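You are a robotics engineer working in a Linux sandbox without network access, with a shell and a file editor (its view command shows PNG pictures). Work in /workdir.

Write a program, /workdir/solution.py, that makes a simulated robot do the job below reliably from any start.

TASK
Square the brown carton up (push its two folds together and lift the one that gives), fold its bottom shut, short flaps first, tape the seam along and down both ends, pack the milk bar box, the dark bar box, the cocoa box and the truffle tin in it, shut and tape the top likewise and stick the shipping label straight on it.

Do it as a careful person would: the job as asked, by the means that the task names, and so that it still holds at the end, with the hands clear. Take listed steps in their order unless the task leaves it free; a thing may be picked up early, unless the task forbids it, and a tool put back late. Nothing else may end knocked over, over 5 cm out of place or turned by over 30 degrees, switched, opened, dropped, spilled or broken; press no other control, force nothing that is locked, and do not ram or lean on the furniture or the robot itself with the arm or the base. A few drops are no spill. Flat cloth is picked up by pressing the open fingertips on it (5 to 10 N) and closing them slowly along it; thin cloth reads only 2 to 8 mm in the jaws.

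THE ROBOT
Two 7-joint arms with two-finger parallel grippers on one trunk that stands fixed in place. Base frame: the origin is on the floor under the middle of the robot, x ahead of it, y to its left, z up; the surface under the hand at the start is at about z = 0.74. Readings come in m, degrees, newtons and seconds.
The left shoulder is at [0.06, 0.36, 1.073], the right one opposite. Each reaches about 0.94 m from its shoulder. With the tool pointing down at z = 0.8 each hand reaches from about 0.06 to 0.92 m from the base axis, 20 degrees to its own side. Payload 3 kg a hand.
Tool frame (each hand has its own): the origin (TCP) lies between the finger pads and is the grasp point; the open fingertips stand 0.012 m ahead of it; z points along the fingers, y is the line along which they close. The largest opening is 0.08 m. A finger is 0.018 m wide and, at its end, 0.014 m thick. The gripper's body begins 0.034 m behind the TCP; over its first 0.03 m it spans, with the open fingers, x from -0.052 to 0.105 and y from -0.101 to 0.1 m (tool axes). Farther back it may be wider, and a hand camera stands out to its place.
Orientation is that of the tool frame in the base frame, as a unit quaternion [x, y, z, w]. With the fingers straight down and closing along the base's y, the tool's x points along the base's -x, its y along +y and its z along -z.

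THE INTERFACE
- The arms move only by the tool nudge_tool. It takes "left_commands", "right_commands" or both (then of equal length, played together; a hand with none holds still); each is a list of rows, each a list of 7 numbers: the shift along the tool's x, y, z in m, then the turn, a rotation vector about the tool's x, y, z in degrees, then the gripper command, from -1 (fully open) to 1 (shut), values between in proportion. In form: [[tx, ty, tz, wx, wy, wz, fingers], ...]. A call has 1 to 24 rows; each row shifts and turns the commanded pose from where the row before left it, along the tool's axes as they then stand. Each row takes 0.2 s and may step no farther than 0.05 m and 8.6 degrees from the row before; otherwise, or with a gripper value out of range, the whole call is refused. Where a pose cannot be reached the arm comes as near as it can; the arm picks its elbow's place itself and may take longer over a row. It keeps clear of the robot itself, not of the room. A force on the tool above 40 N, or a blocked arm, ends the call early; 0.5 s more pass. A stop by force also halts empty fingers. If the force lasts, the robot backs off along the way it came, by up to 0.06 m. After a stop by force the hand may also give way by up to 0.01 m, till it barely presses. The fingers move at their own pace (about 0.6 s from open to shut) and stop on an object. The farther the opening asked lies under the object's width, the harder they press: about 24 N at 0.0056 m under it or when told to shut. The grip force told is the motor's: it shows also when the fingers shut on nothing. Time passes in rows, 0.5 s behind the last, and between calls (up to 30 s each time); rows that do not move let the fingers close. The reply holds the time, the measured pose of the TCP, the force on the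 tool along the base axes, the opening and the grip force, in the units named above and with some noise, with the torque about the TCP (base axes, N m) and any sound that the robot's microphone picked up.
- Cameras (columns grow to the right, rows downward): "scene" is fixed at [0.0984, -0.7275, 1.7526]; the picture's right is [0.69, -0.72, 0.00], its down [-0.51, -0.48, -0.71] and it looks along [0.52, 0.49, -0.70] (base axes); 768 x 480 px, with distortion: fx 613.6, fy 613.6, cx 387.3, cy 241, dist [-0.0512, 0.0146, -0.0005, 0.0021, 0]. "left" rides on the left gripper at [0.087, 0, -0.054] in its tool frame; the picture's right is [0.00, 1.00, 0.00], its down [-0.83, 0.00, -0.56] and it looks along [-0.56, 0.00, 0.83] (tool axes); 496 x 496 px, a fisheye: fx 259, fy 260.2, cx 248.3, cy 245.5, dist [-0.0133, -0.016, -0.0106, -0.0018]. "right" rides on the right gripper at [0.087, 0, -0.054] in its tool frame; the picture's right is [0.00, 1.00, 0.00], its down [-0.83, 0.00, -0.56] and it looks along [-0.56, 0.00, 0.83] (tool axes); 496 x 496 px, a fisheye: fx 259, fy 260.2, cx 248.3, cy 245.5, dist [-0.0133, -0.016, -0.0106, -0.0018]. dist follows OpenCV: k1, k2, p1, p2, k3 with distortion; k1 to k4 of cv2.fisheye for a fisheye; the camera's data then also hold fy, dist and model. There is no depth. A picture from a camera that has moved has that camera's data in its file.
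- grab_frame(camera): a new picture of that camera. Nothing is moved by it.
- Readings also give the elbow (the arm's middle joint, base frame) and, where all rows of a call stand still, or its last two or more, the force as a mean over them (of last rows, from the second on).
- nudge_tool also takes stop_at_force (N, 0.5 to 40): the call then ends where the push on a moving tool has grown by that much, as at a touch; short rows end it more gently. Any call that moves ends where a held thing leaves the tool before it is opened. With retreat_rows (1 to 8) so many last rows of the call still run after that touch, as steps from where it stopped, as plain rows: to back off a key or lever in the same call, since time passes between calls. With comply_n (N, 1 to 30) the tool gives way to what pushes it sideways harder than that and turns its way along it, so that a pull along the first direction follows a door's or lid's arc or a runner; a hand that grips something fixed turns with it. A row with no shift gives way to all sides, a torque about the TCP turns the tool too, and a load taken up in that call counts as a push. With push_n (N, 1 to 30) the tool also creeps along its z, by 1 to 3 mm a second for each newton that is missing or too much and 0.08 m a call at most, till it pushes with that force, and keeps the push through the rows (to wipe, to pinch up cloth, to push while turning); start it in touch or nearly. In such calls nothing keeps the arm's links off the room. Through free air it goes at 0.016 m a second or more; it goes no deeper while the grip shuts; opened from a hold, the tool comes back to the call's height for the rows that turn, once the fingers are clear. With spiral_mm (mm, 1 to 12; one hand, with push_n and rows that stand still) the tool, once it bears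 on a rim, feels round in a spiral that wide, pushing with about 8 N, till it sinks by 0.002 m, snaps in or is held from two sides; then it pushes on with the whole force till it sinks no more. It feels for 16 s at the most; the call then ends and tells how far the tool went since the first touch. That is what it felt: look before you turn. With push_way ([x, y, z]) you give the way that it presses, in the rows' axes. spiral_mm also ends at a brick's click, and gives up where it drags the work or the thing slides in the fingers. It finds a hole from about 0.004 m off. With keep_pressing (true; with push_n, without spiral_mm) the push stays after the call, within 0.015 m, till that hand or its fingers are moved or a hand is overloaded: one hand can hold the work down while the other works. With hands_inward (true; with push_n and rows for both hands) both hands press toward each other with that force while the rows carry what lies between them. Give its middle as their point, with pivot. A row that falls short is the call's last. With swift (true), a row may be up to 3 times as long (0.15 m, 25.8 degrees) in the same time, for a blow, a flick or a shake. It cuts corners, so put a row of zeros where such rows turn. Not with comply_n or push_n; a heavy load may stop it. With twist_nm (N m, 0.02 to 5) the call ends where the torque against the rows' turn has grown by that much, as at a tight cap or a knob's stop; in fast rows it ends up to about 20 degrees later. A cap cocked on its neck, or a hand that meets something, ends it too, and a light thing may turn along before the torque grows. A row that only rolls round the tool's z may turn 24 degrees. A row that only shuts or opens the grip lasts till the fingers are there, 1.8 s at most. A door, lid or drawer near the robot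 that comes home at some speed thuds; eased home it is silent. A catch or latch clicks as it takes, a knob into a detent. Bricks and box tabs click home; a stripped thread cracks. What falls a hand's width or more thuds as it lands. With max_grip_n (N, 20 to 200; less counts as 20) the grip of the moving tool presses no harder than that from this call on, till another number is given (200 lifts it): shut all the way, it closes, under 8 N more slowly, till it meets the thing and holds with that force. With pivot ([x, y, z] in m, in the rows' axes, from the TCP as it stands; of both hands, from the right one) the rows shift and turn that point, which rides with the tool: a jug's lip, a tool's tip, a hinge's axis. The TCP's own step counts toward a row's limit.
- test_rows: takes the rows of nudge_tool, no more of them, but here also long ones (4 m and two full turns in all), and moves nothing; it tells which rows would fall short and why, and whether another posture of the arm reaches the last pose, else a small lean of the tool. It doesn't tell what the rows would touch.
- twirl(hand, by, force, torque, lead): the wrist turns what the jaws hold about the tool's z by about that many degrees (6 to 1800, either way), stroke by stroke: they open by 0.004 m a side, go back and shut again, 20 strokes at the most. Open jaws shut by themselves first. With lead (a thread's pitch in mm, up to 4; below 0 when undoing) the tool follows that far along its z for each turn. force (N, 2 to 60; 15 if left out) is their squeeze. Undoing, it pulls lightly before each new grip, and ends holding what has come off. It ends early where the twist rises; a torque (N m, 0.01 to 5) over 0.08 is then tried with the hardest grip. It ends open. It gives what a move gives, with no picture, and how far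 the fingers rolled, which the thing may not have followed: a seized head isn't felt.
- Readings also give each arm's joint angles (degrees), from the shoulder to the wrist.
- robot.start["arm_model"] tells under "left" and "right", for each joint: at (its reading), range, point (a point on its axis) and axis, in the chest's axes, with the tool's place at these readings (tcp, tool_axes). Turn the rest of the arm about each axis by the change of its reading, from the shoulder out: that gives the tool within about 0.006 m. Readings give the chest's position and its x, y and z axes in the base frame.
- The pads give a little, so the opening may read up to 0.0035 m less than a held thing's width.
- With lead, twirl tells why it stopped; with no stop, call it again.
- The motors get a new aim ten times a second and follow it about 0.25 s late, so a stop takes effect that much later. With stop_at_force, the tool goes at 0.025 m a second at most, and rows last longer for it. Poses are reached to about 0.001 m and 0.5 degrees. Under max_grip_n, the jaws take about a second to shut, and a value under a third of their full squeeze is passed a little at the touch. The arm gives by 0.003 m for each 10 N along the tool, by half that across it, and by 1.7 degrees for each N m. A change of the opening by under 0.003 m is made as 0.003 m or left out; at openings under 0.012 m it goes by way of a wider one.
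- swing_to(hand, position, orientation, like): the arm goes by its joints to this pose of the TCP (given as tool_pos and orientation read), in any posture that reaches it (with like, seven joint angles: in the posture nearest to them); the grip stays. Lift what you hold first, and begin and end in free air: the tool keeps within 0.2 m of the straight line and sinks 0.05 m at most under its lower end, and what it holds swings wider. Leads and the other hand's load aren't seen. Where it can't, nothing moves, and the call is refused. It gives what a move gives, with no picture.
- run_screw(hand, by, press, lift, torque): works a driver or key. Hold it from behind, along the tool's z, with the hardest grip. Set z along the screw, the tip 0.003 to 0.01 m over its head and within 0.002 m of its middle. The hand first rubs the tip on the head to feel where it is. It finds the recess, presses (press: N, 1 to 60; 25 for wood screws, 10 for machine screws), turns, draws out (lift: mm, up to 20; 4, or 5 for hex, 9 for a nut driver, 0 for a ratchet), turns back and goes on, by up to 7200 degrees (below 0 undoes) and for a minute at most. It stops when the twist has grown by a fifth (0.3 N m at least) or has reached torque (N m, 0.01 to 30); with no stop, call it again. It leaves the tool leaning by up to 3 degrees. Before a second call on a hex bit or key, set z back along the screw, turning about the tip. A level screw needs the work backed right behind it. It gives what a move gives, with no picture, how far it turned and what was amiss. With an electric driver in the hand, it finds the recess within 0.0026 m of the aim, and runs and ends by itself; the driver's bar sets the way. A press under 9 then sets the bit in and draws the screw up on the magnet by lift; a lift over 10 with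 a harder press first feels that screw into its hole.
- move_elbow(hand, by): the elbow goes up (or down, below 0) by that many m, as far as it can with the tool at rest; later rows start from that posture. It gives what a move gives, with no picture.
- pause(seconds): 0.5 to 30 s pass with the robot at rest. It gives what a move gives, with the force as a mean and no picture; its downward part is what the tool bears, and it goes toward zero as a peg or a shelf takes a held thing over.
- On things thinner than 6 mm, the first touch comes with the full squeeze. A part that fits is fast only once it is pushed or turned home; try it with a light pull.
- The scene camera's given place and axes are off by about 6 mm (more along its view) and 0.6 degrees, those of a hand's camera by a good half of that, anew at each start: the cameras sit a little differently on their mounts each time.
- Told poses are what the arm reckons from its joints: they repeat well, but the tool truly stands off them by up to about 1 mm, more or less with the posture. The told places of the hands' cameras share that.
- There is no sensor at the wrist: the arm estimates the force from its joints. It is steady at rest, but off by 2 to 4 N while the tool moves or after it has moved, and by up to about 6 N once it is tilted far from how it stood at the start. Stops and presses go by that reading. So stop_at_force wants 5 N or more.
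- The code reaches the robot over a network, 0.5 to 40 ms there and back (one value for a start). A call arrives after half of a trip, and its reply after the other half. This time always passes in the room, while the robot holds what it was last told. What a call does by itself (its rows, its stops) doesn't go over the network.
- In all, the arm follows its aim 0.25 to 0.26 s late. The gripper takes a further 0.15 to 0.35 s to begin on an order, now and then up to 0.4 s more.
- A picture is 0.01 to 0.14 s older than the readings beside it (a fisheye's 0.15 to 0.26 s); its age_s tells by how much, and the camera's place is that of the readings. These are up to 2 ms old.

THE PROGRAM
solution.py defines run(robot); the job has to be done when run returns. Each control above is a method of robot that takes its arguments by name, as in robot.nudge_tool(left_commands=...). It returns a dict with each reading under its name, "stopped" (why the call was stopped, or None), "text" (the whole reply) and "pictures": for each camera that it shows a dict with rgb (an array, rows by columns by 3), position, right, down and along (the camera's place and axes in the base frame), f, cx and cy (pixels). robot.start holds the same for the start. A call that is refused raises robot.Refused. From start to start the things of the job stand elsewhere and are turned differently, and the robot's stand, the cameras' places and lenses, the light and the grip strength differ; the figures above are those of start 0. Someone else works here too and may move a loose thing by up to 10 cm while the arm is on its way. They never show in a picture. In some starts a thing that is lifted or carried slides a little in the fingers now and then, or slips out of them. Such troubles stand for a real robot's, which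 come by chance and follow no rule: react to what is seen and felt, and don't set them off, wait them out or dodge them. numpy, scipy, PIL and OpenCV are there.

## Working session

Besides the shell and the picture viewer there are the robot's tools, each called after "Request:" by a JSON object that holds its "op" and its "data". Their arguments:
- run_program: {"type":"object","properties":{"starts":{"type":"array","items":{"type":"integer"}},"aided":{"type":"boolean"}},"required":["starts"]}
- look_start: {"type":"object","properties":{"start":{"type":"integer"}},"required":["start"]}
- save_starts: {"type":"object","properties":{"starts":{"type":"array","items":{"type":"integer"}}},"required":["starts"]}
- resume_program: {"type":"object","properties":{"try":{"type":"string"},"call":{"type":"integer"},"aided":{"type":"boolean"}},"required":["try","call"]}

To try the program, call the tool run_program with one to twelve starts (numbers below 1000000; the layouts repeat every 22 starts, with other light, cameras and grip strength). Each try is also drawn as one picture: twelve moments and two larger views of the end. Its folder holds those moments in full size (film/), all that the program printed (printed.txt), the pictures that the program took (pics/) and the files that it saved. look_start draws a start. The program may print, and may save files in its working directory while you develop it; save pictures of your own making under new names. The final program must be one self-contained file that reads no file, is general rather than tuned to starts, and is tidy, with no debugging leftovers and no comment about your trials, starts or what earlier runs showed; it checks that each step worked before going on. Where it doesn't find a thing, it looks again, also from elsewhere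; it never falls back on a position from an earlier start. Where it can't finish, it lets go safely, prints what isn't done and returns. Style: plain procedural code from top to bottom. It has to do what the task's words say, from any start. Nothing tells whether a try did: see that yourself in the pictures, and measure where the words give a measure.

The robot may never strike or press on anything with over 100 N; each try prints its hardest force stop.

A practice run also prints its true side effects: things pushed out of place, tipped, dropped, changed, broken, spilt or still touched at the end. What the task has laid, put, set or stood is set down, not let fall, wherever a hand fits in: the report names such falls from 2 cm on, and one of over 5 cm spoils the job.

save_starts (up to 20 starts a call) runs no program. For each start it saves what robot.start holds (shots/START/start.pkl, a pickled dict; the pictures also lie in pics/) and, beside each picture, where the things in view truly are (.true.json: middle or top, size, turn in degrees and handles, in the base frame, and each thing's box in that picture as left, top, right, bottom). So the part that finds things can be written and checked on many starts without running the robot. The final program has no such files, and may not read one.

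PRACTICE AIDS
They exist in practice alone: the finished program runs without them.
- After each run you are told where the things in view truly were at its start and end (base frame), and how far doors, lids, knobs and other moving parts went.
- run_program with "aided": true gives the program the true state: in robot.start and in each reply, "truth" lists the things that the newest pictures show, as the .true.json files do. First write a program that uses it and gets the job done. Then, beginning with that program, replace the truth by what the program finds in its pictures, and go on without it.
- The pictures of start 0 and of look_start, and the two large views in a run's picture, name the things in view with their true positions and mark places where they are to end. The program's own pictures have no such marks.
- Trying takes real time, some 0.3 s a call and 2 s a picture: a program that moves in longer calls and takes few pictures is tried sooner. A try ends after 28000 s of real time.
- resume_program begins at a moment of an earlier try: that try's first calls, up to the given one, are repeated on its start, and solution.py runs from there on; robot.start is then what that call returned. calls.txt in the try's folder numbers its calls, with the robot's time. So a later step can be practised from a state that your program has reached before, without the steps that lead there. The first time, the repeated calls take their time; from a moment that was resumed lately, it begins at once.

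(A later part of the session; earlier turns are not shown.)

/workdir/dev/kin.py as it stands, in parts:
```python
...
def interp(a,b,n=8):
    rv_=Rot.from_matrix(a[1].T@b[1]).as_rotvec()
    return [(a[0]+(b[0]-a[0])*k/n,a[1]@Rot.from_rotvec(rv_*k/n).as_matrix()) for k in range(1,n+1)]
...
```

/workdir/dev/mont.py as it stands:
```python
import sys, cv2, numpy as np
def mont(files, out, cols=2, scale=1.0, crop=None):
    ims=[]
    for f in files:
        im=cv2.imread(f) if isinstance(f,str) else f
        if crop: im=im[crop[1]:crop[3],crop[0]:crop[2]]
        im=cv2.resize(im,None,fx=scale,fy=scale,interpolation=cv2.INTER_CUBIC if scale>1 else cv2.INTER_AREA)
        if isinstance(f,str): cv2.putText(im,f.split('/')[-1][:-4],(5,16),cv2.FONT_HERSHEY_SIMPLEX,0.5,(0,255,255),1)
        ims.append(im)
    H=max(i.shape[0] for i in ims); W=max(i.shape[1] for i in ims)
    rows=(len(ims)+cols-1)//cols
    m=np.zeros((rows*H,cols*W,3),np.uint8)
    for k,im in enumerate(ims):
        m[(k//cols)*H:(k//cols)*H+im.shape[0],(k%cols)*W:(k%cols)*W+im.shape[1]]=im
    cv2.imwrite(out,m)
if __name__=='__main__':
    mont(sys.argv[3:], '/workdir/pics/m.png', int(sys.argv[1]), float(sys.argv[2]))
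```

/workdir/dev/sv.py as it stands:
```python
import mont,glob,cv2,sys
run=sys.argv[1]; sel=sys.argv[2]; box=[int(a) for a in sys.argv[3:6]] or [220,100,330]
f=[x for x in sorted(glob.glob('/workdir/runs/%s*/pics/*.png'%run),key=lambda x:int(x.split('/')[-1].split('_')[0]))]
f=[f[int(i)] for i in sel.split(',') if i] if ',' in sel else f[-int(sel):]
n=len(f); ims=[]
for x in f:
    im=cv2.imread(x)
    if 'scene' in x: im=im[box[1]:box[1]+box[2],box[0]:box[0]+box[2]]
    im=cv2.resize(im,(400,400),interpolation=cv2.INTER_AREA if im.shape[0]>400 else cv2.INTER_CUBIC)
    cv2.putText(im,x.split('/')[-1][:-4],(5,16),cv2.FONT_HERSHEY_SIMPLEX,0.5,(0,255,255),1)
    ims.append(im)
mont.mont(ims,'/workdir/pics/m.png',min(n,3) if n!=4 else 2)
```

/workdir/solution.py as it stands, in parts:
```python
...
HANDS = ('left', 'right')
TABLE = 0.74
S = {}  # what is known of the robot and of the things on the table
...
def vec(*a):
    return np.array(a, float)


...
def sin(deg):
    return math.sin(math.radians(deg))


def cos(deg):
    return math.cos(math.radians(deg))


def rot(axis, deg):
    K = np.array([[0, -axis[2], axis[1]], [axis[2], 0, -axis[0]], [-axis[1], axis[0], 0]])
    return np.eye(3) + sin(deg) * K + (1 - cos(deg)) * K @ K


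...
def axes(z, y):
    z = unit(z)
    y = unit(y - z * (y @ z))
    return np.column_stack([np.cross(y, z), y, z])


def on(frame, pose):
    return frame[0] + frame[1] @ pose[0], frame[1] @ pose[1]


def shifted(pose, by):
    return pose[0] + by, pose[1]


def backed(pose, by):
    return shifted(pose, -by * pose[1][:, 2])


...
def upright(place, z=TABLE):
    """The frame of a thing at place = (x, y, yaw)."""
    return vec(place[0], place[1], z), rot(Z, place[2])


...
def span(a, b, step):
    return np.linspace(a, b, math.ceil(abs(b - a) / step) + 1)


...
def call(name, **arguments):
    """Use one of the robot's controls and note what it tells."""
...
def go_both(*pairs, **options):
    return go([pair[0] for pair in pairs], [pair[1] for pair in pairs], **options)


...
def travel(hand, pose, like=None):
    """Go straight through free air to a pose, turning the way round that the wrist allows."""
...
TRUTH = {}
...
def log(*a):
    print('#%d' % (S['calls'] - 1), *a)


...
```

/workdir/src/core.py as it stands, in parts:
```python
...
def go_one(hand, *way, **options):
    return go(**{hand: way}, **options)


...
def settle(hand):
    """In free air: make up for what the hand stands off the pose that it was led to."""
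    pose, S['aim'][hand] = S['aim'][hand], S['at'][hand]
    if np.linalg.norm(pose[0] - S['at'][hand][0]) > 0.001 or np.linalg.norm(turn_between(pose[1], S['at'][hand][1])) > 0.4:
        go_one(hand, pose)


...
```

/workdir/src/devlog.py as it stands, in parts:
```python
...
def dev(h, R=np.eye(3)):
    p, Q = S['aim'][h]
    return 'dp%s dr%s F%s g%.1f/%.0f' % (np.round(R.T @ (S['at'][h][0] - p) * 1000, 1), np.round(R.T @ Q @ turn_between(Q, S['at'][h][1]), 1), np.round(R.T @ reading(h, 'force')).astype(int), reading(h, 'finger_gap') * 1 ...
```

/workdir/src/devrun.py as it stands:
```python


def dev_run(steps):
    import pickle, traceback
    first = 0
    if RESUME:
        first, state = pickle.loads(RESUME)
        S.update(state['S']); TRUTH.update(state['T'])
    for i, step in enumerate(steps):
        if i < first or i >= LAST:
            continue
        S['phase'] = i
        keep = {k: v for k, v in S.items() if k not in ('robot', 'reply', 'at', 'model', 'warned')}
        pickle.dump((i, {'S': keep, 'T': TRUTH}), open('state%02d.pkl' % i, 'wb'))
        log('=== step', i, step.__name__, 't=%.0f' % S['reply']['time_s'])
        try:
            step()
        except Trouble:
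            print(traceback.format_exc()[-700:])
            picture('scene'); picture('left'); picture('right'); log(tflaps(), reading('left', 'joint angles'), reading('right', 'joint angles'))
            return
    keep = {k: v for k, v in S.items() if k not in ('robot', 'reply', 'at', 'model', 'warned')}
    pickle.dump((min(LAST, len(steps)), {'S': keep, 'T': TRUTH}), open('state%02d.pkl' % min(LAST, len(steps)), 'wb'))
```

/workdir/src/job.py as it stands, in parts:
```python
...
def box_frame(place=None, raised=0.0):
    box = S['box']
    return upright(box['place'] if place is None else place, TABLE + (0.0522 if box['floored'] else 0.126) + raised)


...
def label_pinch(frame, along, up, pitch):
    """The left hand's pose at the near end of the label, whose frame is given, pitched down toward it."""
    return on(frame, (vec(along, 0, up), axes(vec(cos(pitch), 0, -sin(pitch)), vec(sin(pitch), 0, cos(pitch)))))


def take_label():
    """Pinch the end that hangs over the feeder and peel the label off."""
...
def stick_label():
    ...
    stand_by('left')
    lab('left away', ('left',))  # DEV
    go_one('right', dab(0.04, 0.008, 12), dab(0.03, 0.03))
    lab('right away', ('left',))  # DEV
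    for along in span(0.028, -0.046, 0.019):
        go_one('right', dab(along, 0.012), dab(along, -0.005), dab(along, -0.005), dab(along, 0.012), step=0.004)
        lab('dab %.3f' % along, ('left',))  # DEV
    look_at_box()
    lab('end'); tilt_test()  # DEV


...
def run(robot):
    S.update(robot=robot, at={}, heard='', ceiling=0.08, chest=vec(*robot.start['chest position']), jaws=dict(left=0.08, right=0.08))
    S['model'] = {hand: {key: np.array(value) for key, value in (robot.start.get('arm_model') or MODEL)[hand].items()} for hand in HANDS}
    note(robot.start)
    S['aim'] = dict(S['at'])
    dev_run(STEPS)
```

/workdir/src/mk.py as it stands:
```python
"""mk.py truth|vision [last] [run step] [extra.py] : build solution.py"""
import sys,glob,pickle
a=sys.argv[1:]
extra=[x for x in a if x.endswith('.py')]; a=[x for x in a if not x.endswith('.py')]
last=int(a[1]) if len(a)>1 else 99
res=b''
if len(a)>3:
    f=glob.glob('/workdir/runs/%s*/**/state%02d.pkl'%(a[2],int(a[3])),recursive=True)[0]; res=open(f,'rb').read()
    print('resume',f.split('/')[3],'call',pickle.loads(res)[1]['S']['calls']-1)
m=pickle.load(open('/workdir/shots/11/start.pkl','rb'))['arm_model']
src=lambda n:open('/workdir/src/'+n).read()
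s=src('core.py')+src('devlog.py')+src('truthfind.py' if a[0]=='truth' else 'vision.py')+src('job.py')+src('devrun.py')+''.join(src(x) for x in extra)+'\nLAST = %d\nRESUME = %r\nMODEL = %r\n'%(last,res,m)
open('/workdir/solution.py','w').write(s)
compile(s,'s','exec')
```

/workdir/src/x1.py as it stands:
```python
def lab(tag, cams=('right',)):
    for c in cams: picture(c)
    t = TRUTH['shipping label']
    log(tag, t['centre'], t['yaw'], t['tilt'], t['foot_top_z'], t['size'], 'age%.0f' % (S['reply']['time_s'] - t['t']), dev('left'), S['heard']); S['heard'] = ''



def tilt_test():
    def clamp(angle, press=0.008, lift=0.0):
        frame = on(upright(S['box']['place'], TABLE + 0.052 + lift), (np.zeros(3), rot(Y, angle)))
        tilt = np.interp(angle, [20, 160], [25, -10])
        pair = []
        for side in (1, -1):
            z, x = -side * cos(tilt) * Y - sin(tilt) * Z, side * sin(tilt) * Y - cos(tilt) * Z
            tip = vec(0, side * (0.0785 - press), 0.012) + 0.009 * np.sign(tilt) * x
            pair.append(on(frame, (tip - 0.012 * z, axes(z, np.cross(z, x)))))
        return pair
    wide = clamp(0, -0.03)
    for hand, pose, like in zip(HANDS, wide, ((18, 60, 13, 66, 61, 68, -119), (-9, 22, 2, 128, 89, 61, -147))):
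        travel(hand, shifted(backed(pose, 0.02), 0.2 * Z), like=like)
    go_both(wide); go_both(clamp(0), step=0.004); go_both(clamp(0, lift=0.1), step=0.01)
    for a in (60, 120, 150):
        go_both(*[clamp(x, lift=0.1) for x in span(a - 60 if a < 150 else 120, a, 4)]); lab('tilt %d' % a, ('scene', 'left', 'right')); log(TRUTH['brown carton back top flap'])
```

```bash
cd /workdir; python3 - <<'E'
p='src/x1.py'; s=open(p).read()
i=s.index('def tilt_test')
s=s[:i]+'''def tilt_test():
    def clamp(angle, press=0.008, lift=0.0):
        frame = on(upright(S['box']['place'], TABLE + 0.052 + lift), (np.zeros(3), rot(Y, angle)))
        tilt = np.interp(angle, [20, 160], [10, -25])
        pair = []
        for side in (1, -1):
            z, x = -side * cos(tilt) * Y - sin(tilt) * Z, side * sin(tilt) * Y - cos(tilt) * Z
            tip = vec(0, side * (0.0785 - press), 0.009 * np.sign(tilt) - 0.004) + 0.009 * np.sign(tilt) * x
            pair.append(on(frame, (tip - 0.012 * z, axes(z, np.cross(z, x)))))
        return pair
    wide = clamp(180, -0.03)
    for hand, pose, like in zip(HANDS, wide, ((18, 60, 13, 66, 61, 68, 61), (-9, 22, 2, 128, 89, 61, 33))):
        travel(hand, shifted(backed(pose, 0.02), 0.2 * Z), like=like)
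    go_both(wide); go_both(clamp(180), step=0.004); go_both(clamp(180, lift=0.1), step=0.01)
    for a in (120, 60, 10):
        go_both(*[clamp(x, lift=0.1) for x in span(min(a + 60, 180) if a > 10 else 60, a, 4)]); call('pause', seconds=3); lab('tilt %d' % a, ('scene', 'left', 'right')); log(TRUTH['brown carton back top flap'])
'''
open(p,'w').write(s)
p='src/job.py'; s=open(p).read()
s=s.replace("lab('end'); tilt_test()  # DEV","lab('end')  # DEV")
open(p,'w').write(s)
open('src/x2.py','w').write("\nSTEPS = [tilt_test] * 20\nFIRST_ONLY = 1\n")
E
grep -n "" runs/060_start3/calls.txt | sed -n '506,512p' | cut -c1-100
python3 src/mk.py truth 19 054 18 x1.py x2.py; sed -i "s/^    dev_run(STEPS)/    dev_run(STEPS)/" solution.py
```

```text
506:506 906.8 s grab_frame
507:507 906.9 s grab_frame
508:508 906.9 s grab_frame
509:509 910.4 s nudge_tool
510:510 913.7 s nudge_tool
511:511 915.5 s nudge_tool
512:512 915.5 s grab_frame
resume 054_start3 call 463
```

Request:
{"op": "resume_program", "data": {"try": "060_start3", "call": 508, "aided": true}}

```text
start 3: the program ran to its end; ended at 947 s after 20 calls; force stops 0; side effects: none; picture: runs/061_start3/film.png
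truly, at the start (base frame, m): brown carton middle [0.738, -0.21, 0.742], turned -83.0 degrees; milk bar box middle [0.61, 0.017, 0.758], turned 29.0 degrees; brown carton inside top [0.694, -0.216, 0.818], turned -83.0 degrees; dark bar box middle [0.746, -0.005, 0.758], turned 20.0 degrees; cocoa box middle [0.723, 0.105, 0.758], turned -116.0 degrees; truffle tin middle [0.61, 0.19, 0.758], turned 12.0 degrees; shipping label middle [0.869, 0.136, 0.815], turned -94.0 degrees; brown carton left bottom flap middle [0.649, -0.186, 0.748], turned to 0.0 degrees (shut 90.0, open 0.0); brown carton front bottom flap middle [0.65, -0.222, 0.742], turned to 0.0 degrees (shut 90.0, open 0.0); brown carton left wall middle [0.734, -0.176, 0.748], turned to 2.0 degrees (shut 90.0, open 0.0); brown carton back bottom flap middle [0.669, -0.37, 0.751], turned to 0.0 degrees (shut 90.0, open 0.0); brown carton back wall middle [0.757, -0.359, 0.751], turned to 178.0 degrees (shut 90.0, open 0.0); brown carton right bottom flap middle [0.677, -0.405, 0.744], turned to -0.0 degrees (shut 90.0, open 0.0); brown carton left top flap middle [0.818, -0.165, 0.748], turned to 0.0 degrees (shut 90.0, open 0.0); brown carton right wall middle [0.762, -0.394, 0.744], turned to 2.0 degrees (shut 90.0, open 0.0); brown carton front top flap middle [0.826, -0.199, 0.742], turned to 0.0 degrees (shut 90.0, open 0.0)
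truly, at the end (base frame, m): brown carton middle [0.708, -0.286, 0.792], turned 165.0 degrees; shipping label middle [0.736, -0.179, 0.845], turned -105.0 degrees; brown carton back top flap middle [0.731, -0.173, 0.843], turned to 90.1 degrees (shut 90.0, open 0.0); brown carton front top flap middle [0.718, -0.249, 0.843], turned to 90.1 degrees (shut 90.0, open 0.0); brown carton back wall middle [0.741, -0.136, 0.792], turned to 92.5 degrees (shut 90.0, open 0.0); brown carton right wall middle [0.616, -0.183, 0.792], turned to 87.5 degrees (shut 90.0, open 0.0); brown carton left top flap middle [0.795, -0.231, 0.839], turned to 89.8 degrees (shut 90.0, open 0.0); brown carton back bottom flap middle [0.731, -0.173, 0.742], turned to 90.0 degrees (shut 90.0, open 0.0); brown carton left wall middle [0.832, -0.239, 0.792], turned to 87.5 degrees (shut 90.0, open 0.0); label feeder middle [0.895, 0.134, 0.777], turned -94.0 degrees; red tape gun middle [0.809, -0.584, 0.769], turned -4.0 degrees; carton leaflet middle [1.099, -0.225, 0.873], turned -96.0 degrees
truly, parts that move: brown carton left bottom flap turns from 90 (shut) to 0 (open) degrees: 0 at the start, 0 to 0 on the way, 0 at the end; brown carton front bottom flap turns from 90 (shut) to 0 (open) degrees: 0 at the start, 0 to 90 on the way, 90 at the end; brown carton left wall turns from 90 (shut) to 0 (open) degrees: 2 at the start, 2 to 87.5 on the way, 87.5 at the end; brown carton back bottom flap turns from 90 (shut) to 0 (open) degrees: 0 at the start, 0 to 90 on the way, 90 at the end; brown carton back wall turns from 90 (shut) to 0 (open) degrees: 178 at the start, 92.5 to 178 on the way, 92.5 at the end; brown carton right bottom flap turns from 90 (shut) to 0 (open) degrees: -0 at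 the start, -0 to -0 on the way, -0 at the end; brown carton left top flap turns from 90 (shut) to 0 (open) degrees: 0 at the start, 0 to 90 on the way, 89.8 at the end; brown carton right wall turns from 90 (shut) to 0 (open) degrees: 2 at the start, 2 to 87.5 on the way, 87.5 at the end
#463 === step 18 tilt_test t=907
#473 tilt 120 [0.682, -0.163, 0.845] -109.0 0 [0.845, 0.845] [0.076, 0.114, 0.0] age0 dp[ 0.4 -0.3  0.8] dr[ 0.1 -0.4  0.1] F[ 1 -3  1] g80.0/0 heard: snap
#473 {'name': 'brown carton back top flap', 'centre': [0.678, -0.156, 0.843], 'handles': [[0.668, -0.185, 0.843]], 'moves': 'turns', 'axis': [0.95, -0.32, 0.0], 'pivot': [0.69, -0.12, 0.843], 'now': 90.1, 'shut_open': [90.0, 0.0], 't': 932.1}
#478 tilt 60 [0.73, -0.177, 0.845] -107.0 0 [0.845, 0.845] [0.076, 0.114, 0.0] age0 dp[1.4 0.2 4.8] dr[-0.4 -0.8  0.4] F[1 0 8] g79.0/0 
#478 {'name': 'brown carton back top flap', 'centre': [0.725, -0.171, 0.843], 'handles': [[0.716, -0.199, 0.843]], 'moves': 'turns', 'axis': [0.96, -0.29, 0.0], 'pivot': [0.736, -0.134, 0.843], 'now': 90.1, 'shut_open': [90.0, 0.0], 't': 939.5}
#483 tilt 10 [0.736, -0.179, 0.845] -105.0 0 [0.845, 0.845] [0.076, 0.114, 0.0] age0 dp[-0.6 -1.9  0.3] dr[-0.2 -0.4  0. ] F[ 0 -4  0] g80.0/0 
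#483 {'name': 'brown carton back top flap', 'centre': [0.731, -0.173, 0.843], 'handles': [[0.723, -0.202, 0.843]], 'moves': 'turns', 'axis': [0.97, -0.25, 0.0], 'pivot': [0.741, -0.136, 0.843], 'now': 90.1, 'shut_open': [90.0, 0.0], 't': 946.5}
```

```bash
cd /workdir/dev; python3 sv.py 061 9 | tail -1; python3 - <<'E'
import cv2
im=cv2.imread('/workdir/pics/m.png'); cv2.imwrite('/workdir/pics/m.png',cv2.resize(im,None,fx=0.75,fy=0.75,interpolation=cv2.INTER_AREA))
E
```

```text
(no output)
```

View /workdir/pics/m.png

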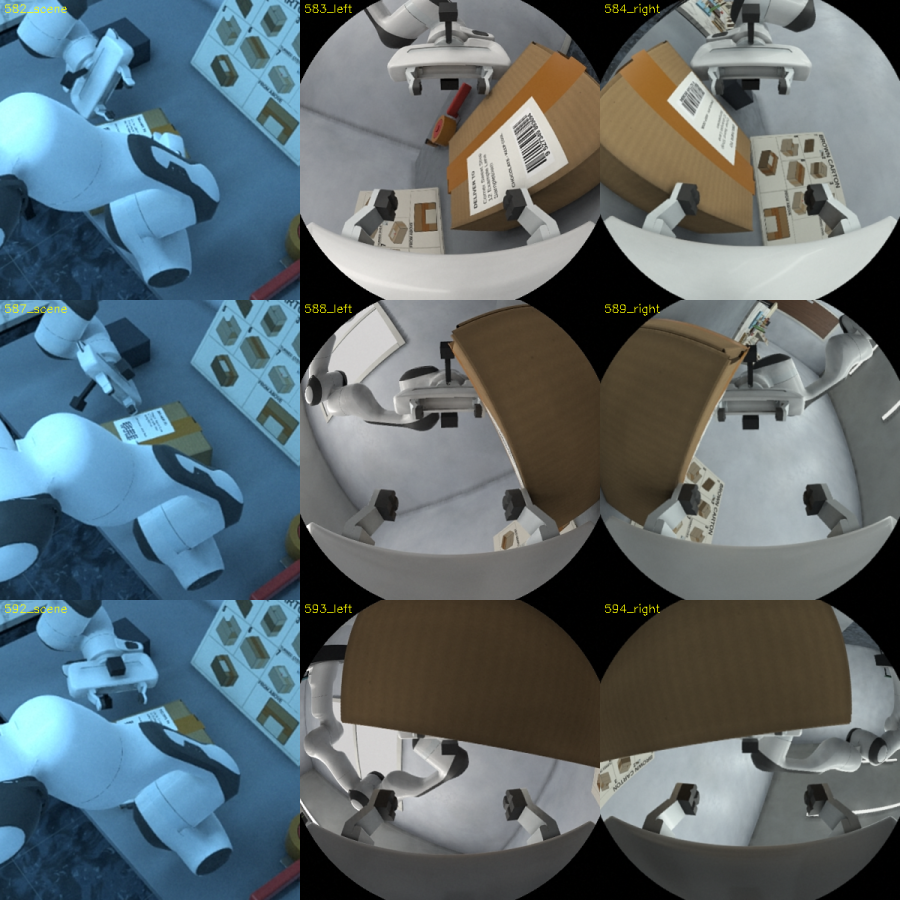

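```bash
cd /workdir; sed -i 's/def clamp(angle, press=0.008, lift=0.0)/def clamp(angle, press=0.016, lift=0.0)/; s/go_both(wide); go_both(clamp(180), step=0.004); go_both(clamp(180, lift=0.1), step=0.01)/go_both(wide); go_both(clamp(180), step=0.002); log(dev("left"), dev("right")); go_both(clamp(180, lift=0.1), step=0.006); lab("lifted", ("left",)); log(dev("right"))/' src/x1.py; sed -i "s/; log(TRUTH\['brown carton back top flap'\])/; log(TRUTH['brown carton back top flap']['centre'])/; s/('scene', 'left', 'right'))/('scene', 'left'))/" src/x1.py;  python3 src/mk.py truth 19 054 18 x1.py x2.py
```

```text
resume 054_start3 call 463
```

Request:
{"op": "resume_program", "data": {"try": "060_start3", "call": 508, "aided": true}}

```text
start 3: the program ran to its end; ended at 950 s after 18 calls; force stops 0; side effects: none; picture: runs/062_start3/film.png
truly, at the start (base frame, m): brown carton middle [0.738, -0.21, 0.742], turned -83.0 degrees; milk bar box middle [0.61, 0.017, 0.758], turned 29.0 degrees; brown carton inside top [0.694, -0.216, 0.818], turned -83.0 degrees; dark bar box middle [0.746, -0.005, 0.758], turned 20.0 degrees; cocoa box middle [0.723, 0.105, 0.758], turned -116.0 degrees; truffle tin middle [0.61, 0.19, 0.758], turned 12.0 degrees; shipping label middle [0.869, 0.136, 0.815], turned -94.0 degrees; brown carton left bottom flap middle [0.649, -0.186, 0.748], turned to 0.0 degrees (shut 90.0, open 0.0); brown carton front bottom flap middle [0.65, -0.222, 0.742], turned to 0.0 degrees (shut 90.0, open 0.0); brown carton left wall middle [0.734, -0.176, 0.748], turned to 2.0 degrees (shut 90.0, open 0.0); brown carton back bottom flap middle [0.669, -0.37, 0.751], turned to 0.0 degrees (shut 90.0, open 0.0); brown carton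 back wall middle [0.757, -0.359, 0.751], turned to 178.0 degrees (shut 90.0, open 0.0); brown carton right bottom flap middle [0.677, -0.405, 0.744], turned to -0.0 degrees (shut 90.0, open 0.0); brown carton left top flap middle [0.818, -0.165, 0.748], turned to 0.0 degrees (shut 90.0, open 0.0); brown carton right wall middle [0.762, -0.394, 0.744], turned to 2.0 degrees (shut 90.0, open 0.0); brown carton front top flap middle [0.826, -0.199, 0.742], turned to 0.0 degrees (shut 90.0, open 0.0)
truly, at the end (base frame, m): brown carton middle [0.741, -0.295, 0.792], turned 161.0 degrees; shipping label middle [0.777, -0.191, 0.845], turned -109.0 degrees; brown carton back top flap middle [0.772, -0.184, 0.843], turned to 90.0 degrees (shut 90.0, open 0.0); brown carton front top flap middle [0.753, -0.259, 0.843], turned to 90.1 degrees (shut 90.0, open 0.0); brown carton back wall middle [0.784, -0.148, 0.792], turned to 92.5 degrees (shut 90.0, open 0.0); brown carton right wall middle [0.657, -0.186, 0.792], turned to 87.5 degrees (shut 90.0, open 0.0); brown carton left top flap middle [0.832, -0.247, 0.839], turned to 89.8 degrees (shut 90.0, open 0.0); brown carton left wall middle [0.869, -0.257, 0.792], turned to 87.5 degrees (shut 90.0, open 0.0); label feeder middle [0.895, 0.134, 0.777], turned -94.0 degrees; red tape gun middle [0.809, -0.584, 0.769], turned -4.0 degrees; carton leaflet middle [1.099, -0.225, 0.873], turned -96.0 degrees
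truly, parts that move: brown carton left bottom flap turns from 90 (shut) to 0 (open) degrees: 0 at the start, 0 to 0 on the way, 0 at the end; brown carton front bottom flap turns from 90 (shut) to 0 (open) degrees: 0 at the start, 0 to 0 on the way, 0 at the end; brown carton left wall turns from 90 (shut) to 0 (open) degrees: 2 at the start, 2 to 87.5 on the way, 87.5 at the end; brown carton back bottom flap turns from 90 (shut) to 0 (open) degrees: 0 at the start, 0 to 90 on the way, 90 at the end; brown carton back wall turns from 90 (shut) to 0 (open) degrees: 178 at the start, 92.5 to 178 on the way, 92.5 at the end; brown carton right bottom flap turns from 90 (shut) to 0 (open) degrees: -0 at the start, -0 to 89.7 on the way, 89.7 at the end; brown carton left top flap turns from 90 (shut) to 0 (open) degrees: 0 at the start, 0 to 89.9 on the way, 89.8 at the end; brown carton right wall turns from 90 (shut) to 0 (open) degrees: 2 at the start, 2 to 87.5 on the way, 87.5 at the end
#463 === step 18 tilt_test t=907
#467 dp[ 8.2 14.6 -1.3] dr[ 0.3 -0.5  0.2] F[ 6 20  0] g80.0/0 dp[ -2.3 -15.5  -0.8] dr[-0.2  0.1  0. ] F[ -9 -21  -4] g80.0/0
#469 lifted [0.701, -0.167, 0.903] -109.0 0 [0.903, 0.904] [0.076, 0.114, 0.0] age0 dp[ 6.9 14.9 -3.1] dr[ 0.4 -0.5 -0.1] F[ 6 17 -3] g80.0/0 heard: snap
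#469 dp[ -2.6 -14.6  -2.3] dr[-0.2  0.2 -0.1] F[ -7 -20  -7] g80.0/0
#473 tilt 120 [0.719, -0.173, 0.847] -109.0 1 [0.845, 0.848] [0.076, 0.114, 0.0] age0 dp[ 4.7 10.6 -2.6] dr[ 1.4 -1.  -0. ] F[ 4 10 -2] g80.0/0 
#473 [0.714, -0.166, 0.845]
#477 tilt 60 [0.769, -0.188, 0.845] -109.0 0 [0.845, 0.845] [0.076, 0.114, 0.0] age0 dp[3.2 4.4 4.9] dr[ 0.2 -1.1  0.4] F[-1  7 12] g78.1/0 
#477 [0.764, -0.181, 0.843]
#481 tilt 10 [0.777, -0.191, 0.845] -109.0 0 [0.845, 0.845] [0.076, 0.114, 0.0] age0 dp[-0.1  0.1 -1.4] dr[ 0.1 -0.4 -0. ] F[ 0 -4  0] g80.0/0 
#481 [0.772, -0.184, 0.843]
```

```bash
cd /workdir; python3 - <<'E'
p='src/x1.py'; s=open(p).read()
i=s.index('def tilt_test')
s=s[:i]+'''def tilt_test():
    def clamp(angle, press=0.016):
        frame = on(upright(S['box']['place'], TABLE), (vec(0.1136, 0, 0) + rot(Y, angle) @ vec(-0.19, 0, 0.058), rot(Y, 180)))
        tilt = -25
        pair = []
        for side in (1, -1):
            z, x = -side * cos(tilt) * Y - sin(tilt) * Z, side * sin(tilt) * Y - cos(tilt) * Z
            tip = vec(0, side * (0.0785 - press), 0) + 0.009 * np.sign(tilt) * x
            pair.append(on(frame, (tip - 0.012 * z, axes(z, np.cross(z, x)))))
        return pair
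    wide = clamp(0, -0.03)
    S['jaws'].update(left=0.01, right=0.01)
    for hand, pose, like in zip(HANDS, wide, ((18, 60, 13, 66, 61, 68, 61), (-9, 22, 2, 128, 89, 61, 33))):
        travel(hand, shifted(backed(pose, 0.02), 0.2 * Z), like=like)
    go_both(wide); go_both(clamp(0), step=0.002)
    for a in (35, 70):
        go_both(*[clamp(x) for x in span(a - 35, a, 3)]); call('pause', seconds=1); lab('tilt %d' % a, ('scene', 'left')); log(TRUTH['brown carton back top flap']['centre'])
    call('pause', seconds=5); lab('tilt %d' % a, ('scene', 'left')); log(TRUTH['brown carton back top flap']['centre'])
'''
open(p,'w').write(s)
E
python3 src/mk.py truth 19 054 18 x1.py x2.py
```

```text
resume 054_start3 call 463
```

Request:
{"op": "resume_program", "data": {"try": "060_start3", "call": 508, "aided": true}}

```text
start 3: the program ran to its end; ended at 932 s after 13 calls; force stops 0; side effects: pk carton is still touched; pk carton back is still touched; pk carton back top is still touched; pk carton front top is still touched; picture: runs/063_start3/film.png
truly, at the start (base frame, m): brown carton middle [0.738, -0.21, 0.742], turned -83.0 degrees; milk bar box middle [0.61, 0.017, 0.758], turned 29.0 degrees; brown carton inside top [0.694, -0.216, 0.818], turned -83.0 degrees; dark bar box middle [0.746, -0.005, 0.758], turned 20.0 degrees; cocoa box middle [0.723, 0.105, 0.758], turned -116.0 degrees; truffle tin middle [0.61, 0.19, 0.758], turned 12.0 degrees; shipping label middle [0.869, 0.136, 0.815], turned -94.0 degrees; brown carton left bottom flap middle [0.649, -0.186, 0.748], turned to 0.0 degrees (shut 90.0, open 0.0); brown carton front bottom flap middle [0.65, -0.222, 0.742], turned to 0.0 degrees (shut 90.0, open 0.0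); brown carton left wall middle [0.734, -0.176, 0.748], turned to 2.0 degrees (shut 90.0, open 0.0); brown carton back bottom flap middle [0.669, -0.37, 0.751], turned to 0.0 degrees (shut 90.0, open 0.0); brown carton back wall middle [0.757, -0.359, 0.751], turned to 178.0 degrees (shut 90.0, open 0.0); brown carton right bottom flap middle [0.677, -0.405, 0.744], turned to -0.0 degrees (shut 90.0, open 0.0); brown carton left top flap middle [0.818, -0.165, 0.748], turned to 0.0 degrees (shut 90.0, open 0.0); brown carton right wall middle [0.762, -0.394, 0.744], turned to 2.0 degrees (shut 90.0, open 0.0); brown carton front top flap middle [0.826, -0.199, 0.742], turned to 0.0 degrees (shut 90.0, open 0.0)
truly, at the end (base frame, m): brown carton middle [0.719, -0.289, 0.84], turned 164.0 degrees; shipping label middle [0.774, -0.189, 0.884], turned -106.0 degrees; brown carton back top flap middle [0.769, -0.182, 0.885], turned to 90.1 degrees (shut 90.0, open 0.0); brown carton front top flap middle [0.754, -0.258, 0.883], turned to 90.1 degrees (shut 90.0, open 0.0); brown carton back wall middle [0.754, -0.14, 0.84], turned to 92.5 degrees (shut 90.0, open 0.0); brown carton right top flap middle [0.698, -0.201, 0.918], turned to 89.8 degrees (shut 90.0, open 0.0); brown carton right wall middle [0.644, -0.188, 0.896], turned to 87.5 degrees (shut 90.0, open 0.0); brown carton back bottom flap middle [0.72, -0.171, 0.797], turned to 89.9 degrees (shut 90.0, open 0.0); brown carton left wall middle [0.83, -0.241, 0.784], turned to 87.5 degrees (shut 90.0, open 0.0); label feeder middle [0.895, 0.134, 0.777], turned -94.0 degrees; red tape gun middle [0.809, -0.584, 0.769], turned -4.0 degrees; carton leaflet middle [1.099, -0.225, 0.873], turned -96.0 degrees
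truly, parts that move: brown carton left bottom flap turns from 90 (shut) to 0 (open) degrees: 0 at the start, 0 to 0 on the way, 0 at the end; brown carton front bottom flap turns from 90 (shut) to 0 (open) degrees: 0 at the start, 0 to 0 on the way, 0 at the end; brown carton left wall turns from 90 (shut) to 0 (open) degrees: 2 at the start, 2 to 87.5 on the way, 87.5 at the end; brown carton back bottom flap turns from 90 (shut) to 0 (open) degrees: 0 at the start, 0 to 89.9 on the way, 89.9 at the end; brown carton back wall turns from 90 (shut) to 0 (open) degrees: 178 at the start, 92.5 to 178 on the way, 92.5 at the end; brown carton right bottom flap turns from 90 (shut) to 0 (open) degrees: -0 at the start, -0 to -0 on the way, -0 at the end; brown carton left top flap turns from 90 (shut) to 0 (open) degrees: 0 at the start, 0 to 89.9 on the way, 89.8 at the end; brown carton right wall turns from 90 (shut) to 0 (open) degrees: 2 at the start, 2 to 87.5 on the way, 87.5 at the end
#463 === step 18 tilt_test t=907
#464 swing left [ 0.659 -0.041  1.003] [ 31  38 -14  86  77  80  58] [10 37 12 88 63 69 60]
#472 tilt 35 [0.742, -0.179, 0.873] -109.0 18 [0.855, 0.891] [0.076, 0.114, 0.0] age0 dp[ 7.  13.8 -1.8] dr[ 0.4 -0.3  0.1] F[ 6 16 -3] g9.9/0 heard: snap
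#472 [0.737, -0.173, 0.873]
   #473 >> left hand out of reach, approached as far as the arm can: row 6 (row 6: the arm is stretched; short by 0.006 m and 0.0 degrees)
Traceback (most recent call last):
  File "solution.py", line 1111, in dev_run
    step()
    ~~~~^^
  File "solution.py", line 1143, in tilt_test
    go_both(*[clamp(x) for x in span(a - 35, a, 3)]); call('pause', seconds=1); lab('tilt %d' % a, ('scene', 'left')); log(TRUTH['brown carton back top flap']['centre'])
    ~~~~~~~^^^^^^^^^^^^^^^^^^^^^^^^^^^^^^^^^^^^^^^^^
  File "solution.py", line 190, in go_both
    return go([pair[0] for pair in pairs], [pair[1] for pair in pairs], **options)
  File "solution.py", line 179, in go
    raise Trouble('a pose is out of reach')
<run_path>.Trouble: a pose is out of reach

#476 KB=90 KT=90 FT=90 LT=90 LW=88 RT=90 [20.  79.3 13.1 27.9 53.7 75.6 78. ] [-11.7  29.1   4.8 111.7  79.2  62.5  43.9]
```

```bash
cd /workdir; cat > src/x2.py <<'E'


def stick_test():
    def dab(along, height, lean=0):
        R = rot(Y, lean) @ axes(-Z, -Y)
        return on(frame, (vec(along, 0, height + 0.009 * sin(lean)) - 0.012 * R[:, 2], R))

    take_label()
    frame = on(box_frame(), (vec(0, 0.036, 0.0528), np.eye(3)))
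    go_one('left', label_pinch(frame, -0.011, 0.13, 40))
    settle('left')
    go_one('left', *[label_pinch(frame, *way) for way in ((-0.011, 0.08, 40), (-0.028, 0.06, 45), (-0.039, 0.033, 50))], step=0.005)
    lab('laid')
    S['jaws']['right'] = 0.04
    travel('right', shifted(dab(0.05, 0.1, 10), -0.2 * frame[1][:, 1]))
    go_one('right', dab(0.06, 0.05, 12), dab(0.04, 0.01, 12), step=0.03)
    for h in (0.004, -0.001, -0.003, -0.005):
        go_one('right', dab(0.04, h, 12), dab(0.04, h, 12), step=0.003)
        log('press', h, dev('right'))
        go_one('right', dab(0.04, 0.01, 12), step=0.003)
        go_one('left', label_pinch(frame, -0.049, 0.033, 50), step=0.002)
        lab('pulled', ('left',)); log(TRUTH['brown carton back top flap']['centre'])
        go_one('left', label_pinch(frame, -0.039, 0.033, 50), step=0.002)
        lab('back', ('left',))


STEPS = [stick_test] * 20
E
python3 src/mk.py truth 19 054 18 x1.py x2.py
```

```text
resume 054_start3 call 463
```

Request:
{"op": "resume_program", "data": {"try": "054_start3", "call": 463, "aided": true}}

```text
start 3: the program ran to its end; ended at 890 s after 39 calls; force stops 0; side effects: pk label is still touched; picture: runs/064_start3/film.png
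truly, at the start (base frame, m): brown carton middle [0.738, -0.21, 0.742], turned -83.0 degrees; milk bar box middle [0.61, 0.017, 0.758], turned 29.0 degrees; brown carton inside top [0.694, -0.216, 0.818], turned -83.0 degrees; dark bar box middle [0.746, -0.005, 0.758], turned 20.0 degrees; cocoa box middle [0.723, 0.105, 0.758], turned -116.0 degrees; truffle tin middle [0.61, 0.19, 0.758], turned 12.0 degrees; shipping label middle [0.869, 0.136, 0.815], turned -94.0 degrees; brown carton left bottom flap middle [0.649, -0.186, 0.748], turned to 0.0 degrees (shut 90.0, open 0.0); brown carton front bottom flap middle [0.65, -0.222, 0.742], turned to 0.0 degrees (shut 90.0, open 0.0); brown carton left wall middle [0.734, -0.176, 0.748], turned to 2.0 degrees (shut 90.0, open 0.0); brown carton back bottom flap middle [0.669, -0.37, 0.751], turned to 0.0 degrees (shut 90.0, open 0.0); brown carton back wall middle [0.757, -0.359, 0.751], turned to 178.0 degrees (shut 90.0, open 0.0); brown carton right bottom flap middle [0.677, -0.405, 0.744], turned to -0.0 degrees (shut 90.0, open 0.0); brown carton left top flap middle [0.818, -0.165, 0.748], turned to 0.0 degrees (shut 90.0, open 0.0); brown carton right wall middle [0.762, -0.394, 0.744], turned to 2.0 degrees (shut 90.0, open 0.0); brown carton front top flap middle [0.826, -0.199, 0.742], turned to 0.0 degrees (shut 90.0, open 0.0)
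truly, at the end (base frame, m): brown carton middle [0.646, -0.266, 0.792], turned 163.0 degrees; shipping label middle [0.708, -0.169, 0.863], turned -108.0 degrees; brown carton back top flap middle [0.674, -0.154, 0.843], turned to 90.0 degrees (shut 90.0, open 0.0); brown carton left top flap middle [0.736, -0.215, 0.839], turned to 89.8 degrees (shut 90.0, open 0.0); brown carton right top flap middle [0.596, -0.169, 0.839], turned to 89.8 degrees (shut 90.0, open 0.0); brown carton front top flap middle [0.657, -0.23, 0.843], turned to 90.1 degrees (shut 90.0, open 0.0); brown carton left wall middle [0.773, -0.225, 0.792], turned to 87.5 degrees (shut 90.0, open 0.0); brown carton back wall middle [0.685, -0.118, 0.792], turned to 92.5 degrees (shut 90.0, open 0.0); brown carton right wall middle [0.559, -0.159, 0.792], turned to 87.5 degrees (shut 90.0, open 0.0); carton leaflet middle [1.099, -0.225, 0.873], turned -96.0 degrees; label feeder middle [0.895, 0.134, 0.777], turned -94.0 degrees; red tape gun middle [0.809, -0.584, 0.769], turned -4.0 degrees
truly, parts that move: brown carton left bottom flap turns from 90 (shut) to 0 (open) degrees: 0 at the start, 0 to 0 on the way, 0 at the end; brown carton front bottom flap turns from 90 (shut) to 0 (open) degrees: 0 at the start, 0 to 0 on the way, 0 at the end; brown carton left wall turns from 90 (shut) to 0 (open) degrees: 2 at the start, 2 to 87.5 on the way, 87.5 at the end; brown carton back bottom flap turns from 90 (shut) to 0 (open) degrees: 0 at the start, 0 to 0 on the way, 0 at the end; brown carton back wall turns from 90 (shut) to 0 (open) degrees: 178 at the start, 92.5 to 178 on the way, 92.5 at the end; brown carton right bottom flap turns from 90 (shut) to 0 (open) degrees: -0 at the start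, -0 to -0 on the way, -0 at the end; brown carton left top flap turns from 90 (shut) to 0 (open) degrees: 0 at the start, 0 to 90 on the way, 89.8 at the end; brown carton right wall turns from 90 (shut) to 0 (open) degrees: 2 at the start, 2 to 87.5 on the way, 87.5 at the end
#463 === step 18 stick_test t=833
#464 swing left [0.739 0.145 1.015] [  2  22  11 107 -91   9   3] [ 53  27 -42 117 -28  -8 -41]
#470 shut [0.871, 0.135, 0.838] -94.0 39 [0.815, 0.861] [0.076, 0.114, 0.0] age0 dp[ 0.5 -0.5  2. ] dr[-0.  -0.3 -0. ] F[3 0 2] g0.3/33 heard: snap
#476 laid [0.708, -0.169, 0.863] -108.0 10 [0.845, 0.881] [0.076, 0.114, 0.0] age0 dp[ 0.3 -0.9  0.9] dr[-0.3  0.3 -0.2] F[0 0 0] g0.3/33 
#479 press 0.004 dp[ 0.6 -0.7 -0. ] dr[ 0.  -0.1 -0.3] F[2 1 0] g40.0/0
#482 pulled [0.699, -0.166, 0.863] -108.0 10 [0.845, 0.881] [0.076, 0.114, 0.0] age0 dp[ 1.3 -1.1  0.3] dr[-0.4  0.1 -0.1] F[ 2  0 -1] g0.3/33 
#482 [0.692, -0.159, 0.843]
#484 back [0.708, -0.169, 0.863] -108.0 10 [0.845, 0.881] [0.076, 0.114, 0.0] age0 dp[ 0.3 -0.8  0.2] dr[-0.3  0.3 -0.2] F[0 0 1] g0.3/33 
#485 press -0.001 dp[ 0.9 -0.8  1.3] dr[-0.1 -0.1 -0.3] F[0 0 4] g40.0/0
#488 pulled [0.699, -0.166, 0.863] -108.0 10 [0.845, 0.881] [0.076, 0.114, 0.0] age0 dp[ 0.5 -0.9  0.5] dr[-0.4  0.1 -0.1] F[ 2 -1 -1] g0.3/33 
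#488 [0.688, -0.159, 0.843]
#490 back [0.707, -0.169, 0.863] -108.0 9 [0.845, 0.881] [0.076, 0.114, 0.0] age0 dp[-0.8 -0.9 -0.1] dr[-0.3  0.3 -0.2] F[-1 -1  1] g0.3/33 
#491 press -0.003 dp[ 0.9 -0.4  3.3] dr[-0.1 -0.2 -0.3] F[-1  0  5] g40.0/0
#494 pulled [0.699, -0.166, 0.863] -108.0 10 [0.845, 0.881] [0.076, 0.114, 0.0] age0 dp[ 0.5 -1.4  0.2] dr[-0.2  0.1 -0.1] F[ 2 -1 -2] g0.3/33 
#494 [0.681, -0.156, 0.843]
#496 back [0.707, -0.169, 0.863] -108.0 10 [0.845, 0.881] [0.076, 0.114, 0.0] age0 dp[-0.6 -0.8  0.5] dr[-0.3  0.3 -0.2] F[ 0  0 -1] g0.3/33 
#497 press -0.005 dp[ 0.8 -0.2  5. ] dr[-0.1 -0.4 -0.3] F[-2  0 10] g39.7/0
#500 pulled [0.699, -0.166, 0.863] -108.0 10 [0.845, 0.881] [0.076, 0.114, 0.0] age0 dp[ 0.7 -1.2  0.4] dr[-0.2 -0.  -0.1] F[ 2 -1 -1] g0.3/33 
#500 [0.673, -0.153, 0.843]
#502 back [0.708, -0.169, 0.863] -108.0 9 [0.845, 0.881] [0.076, 0.114, 0.0] age0 dp[ 0.6 -1.2  0.2] dr[-0.3  0.3 -0.2] F[ 0 -1  0] g0.3/33
```

```bash
cd /workdir/dev; cat lv.py; ls ../runs/064_start3/pics | grep png | tr '\n' ' '; python3 lv.py 064 0.71,-0.17,0.85 0.13 9
```

```text
import cam,mont,glob,numpy as np,cv2,sys
run=sys.argv[1]; P=np.array([float(x) for x in sys.argv[2].split(',')]); r=int(sys.argv[3]); n=int(sys.argv[4]) if len(sys.argv)>4 else 99
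ims=[]
fs=sorted(glob.glob('/workdir/runs/%s*/pics/*.png'%run),key=lambda x:int(x.split('/')[-1].split('_')[0]))[-n:]
for f in fs:
    c=cam.load(f); uv=np.clip(cam.project(c,P).astype(int),r,np.array(c['rgb'].shape[1::-1])-r)
    im=c['rgb'][uv[1]-r:uv[1]+r,uv[0]-r:uv[0]+r,::-1]
    im=cv2.resize(im,(320,320),interpolation=cv2.INTER_CUBIC); cv2.putText(im,f.split('/')[-1][:-4],(5,16),cv2.FONT_HERSHEY_SIMPLEX,0.5,(0,255,255),1); ims.append(im)
mont.mont(ims,'/workdir/pics/m.png',4)
526_right.png 533_right.png 539_right.png 545_left.png 547_left.png 551_left.png 553_left.png 558_left.png 560_left.png 564_left.png 566_left.png Traceback (most recent call last):
  File "/workdir/dev/lv.py", line 2, in <module>
    run=sys.argv[1]; P=np.array([float(x) for x in sys.argv[2].split(',')]); r=int(sys.argv[3]); n=int(sys.argv[4]) if len(sys.argv)>4 else 99
                                                                               ~~~^^^^^^^^^^^^^
ValueError: invalid literal for int() with base 10: '0.13'
```

View /workdir/pics/m.png

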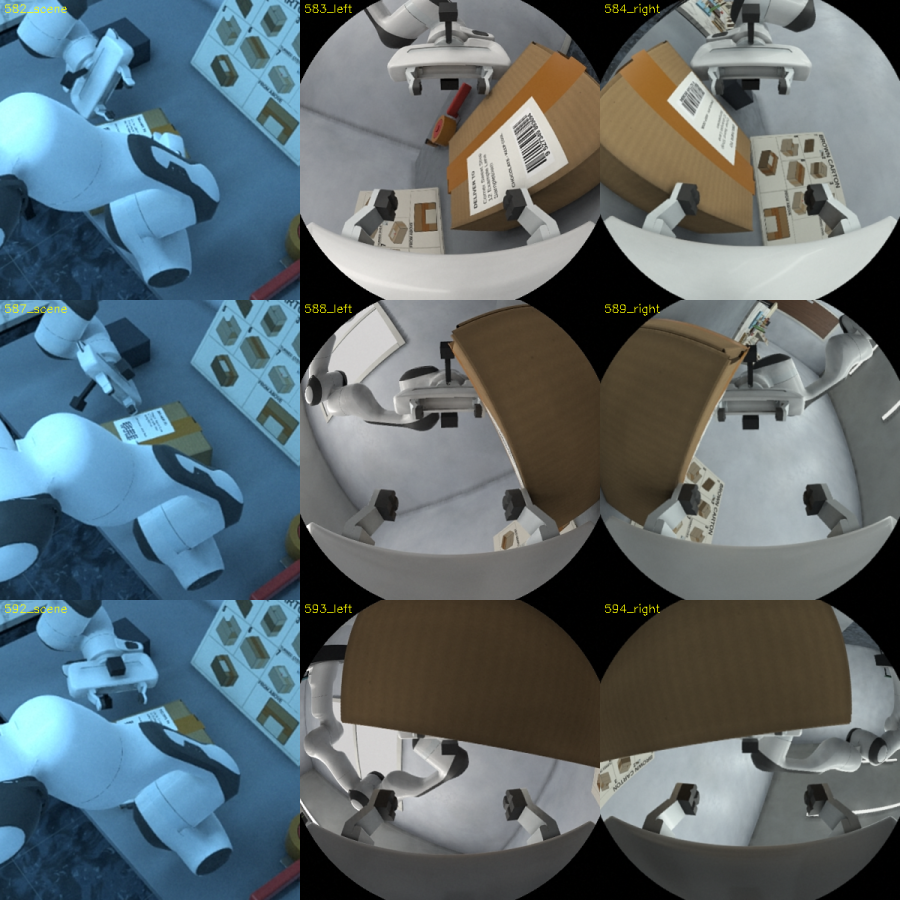

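```bash
cd /workdir/dev; python3 lv.py 064 0.71,-0.17,0.85 150 9; ls ../runs/064_start3/film
```

```text
00_833s.png
01_833s.png
02_833s.png
03_878s.png
04_878s.png
05_878s.png
06_878s.png
07_878s.png
08_878s.png
09_890s.png
10_890s.png
11_890s.png
```

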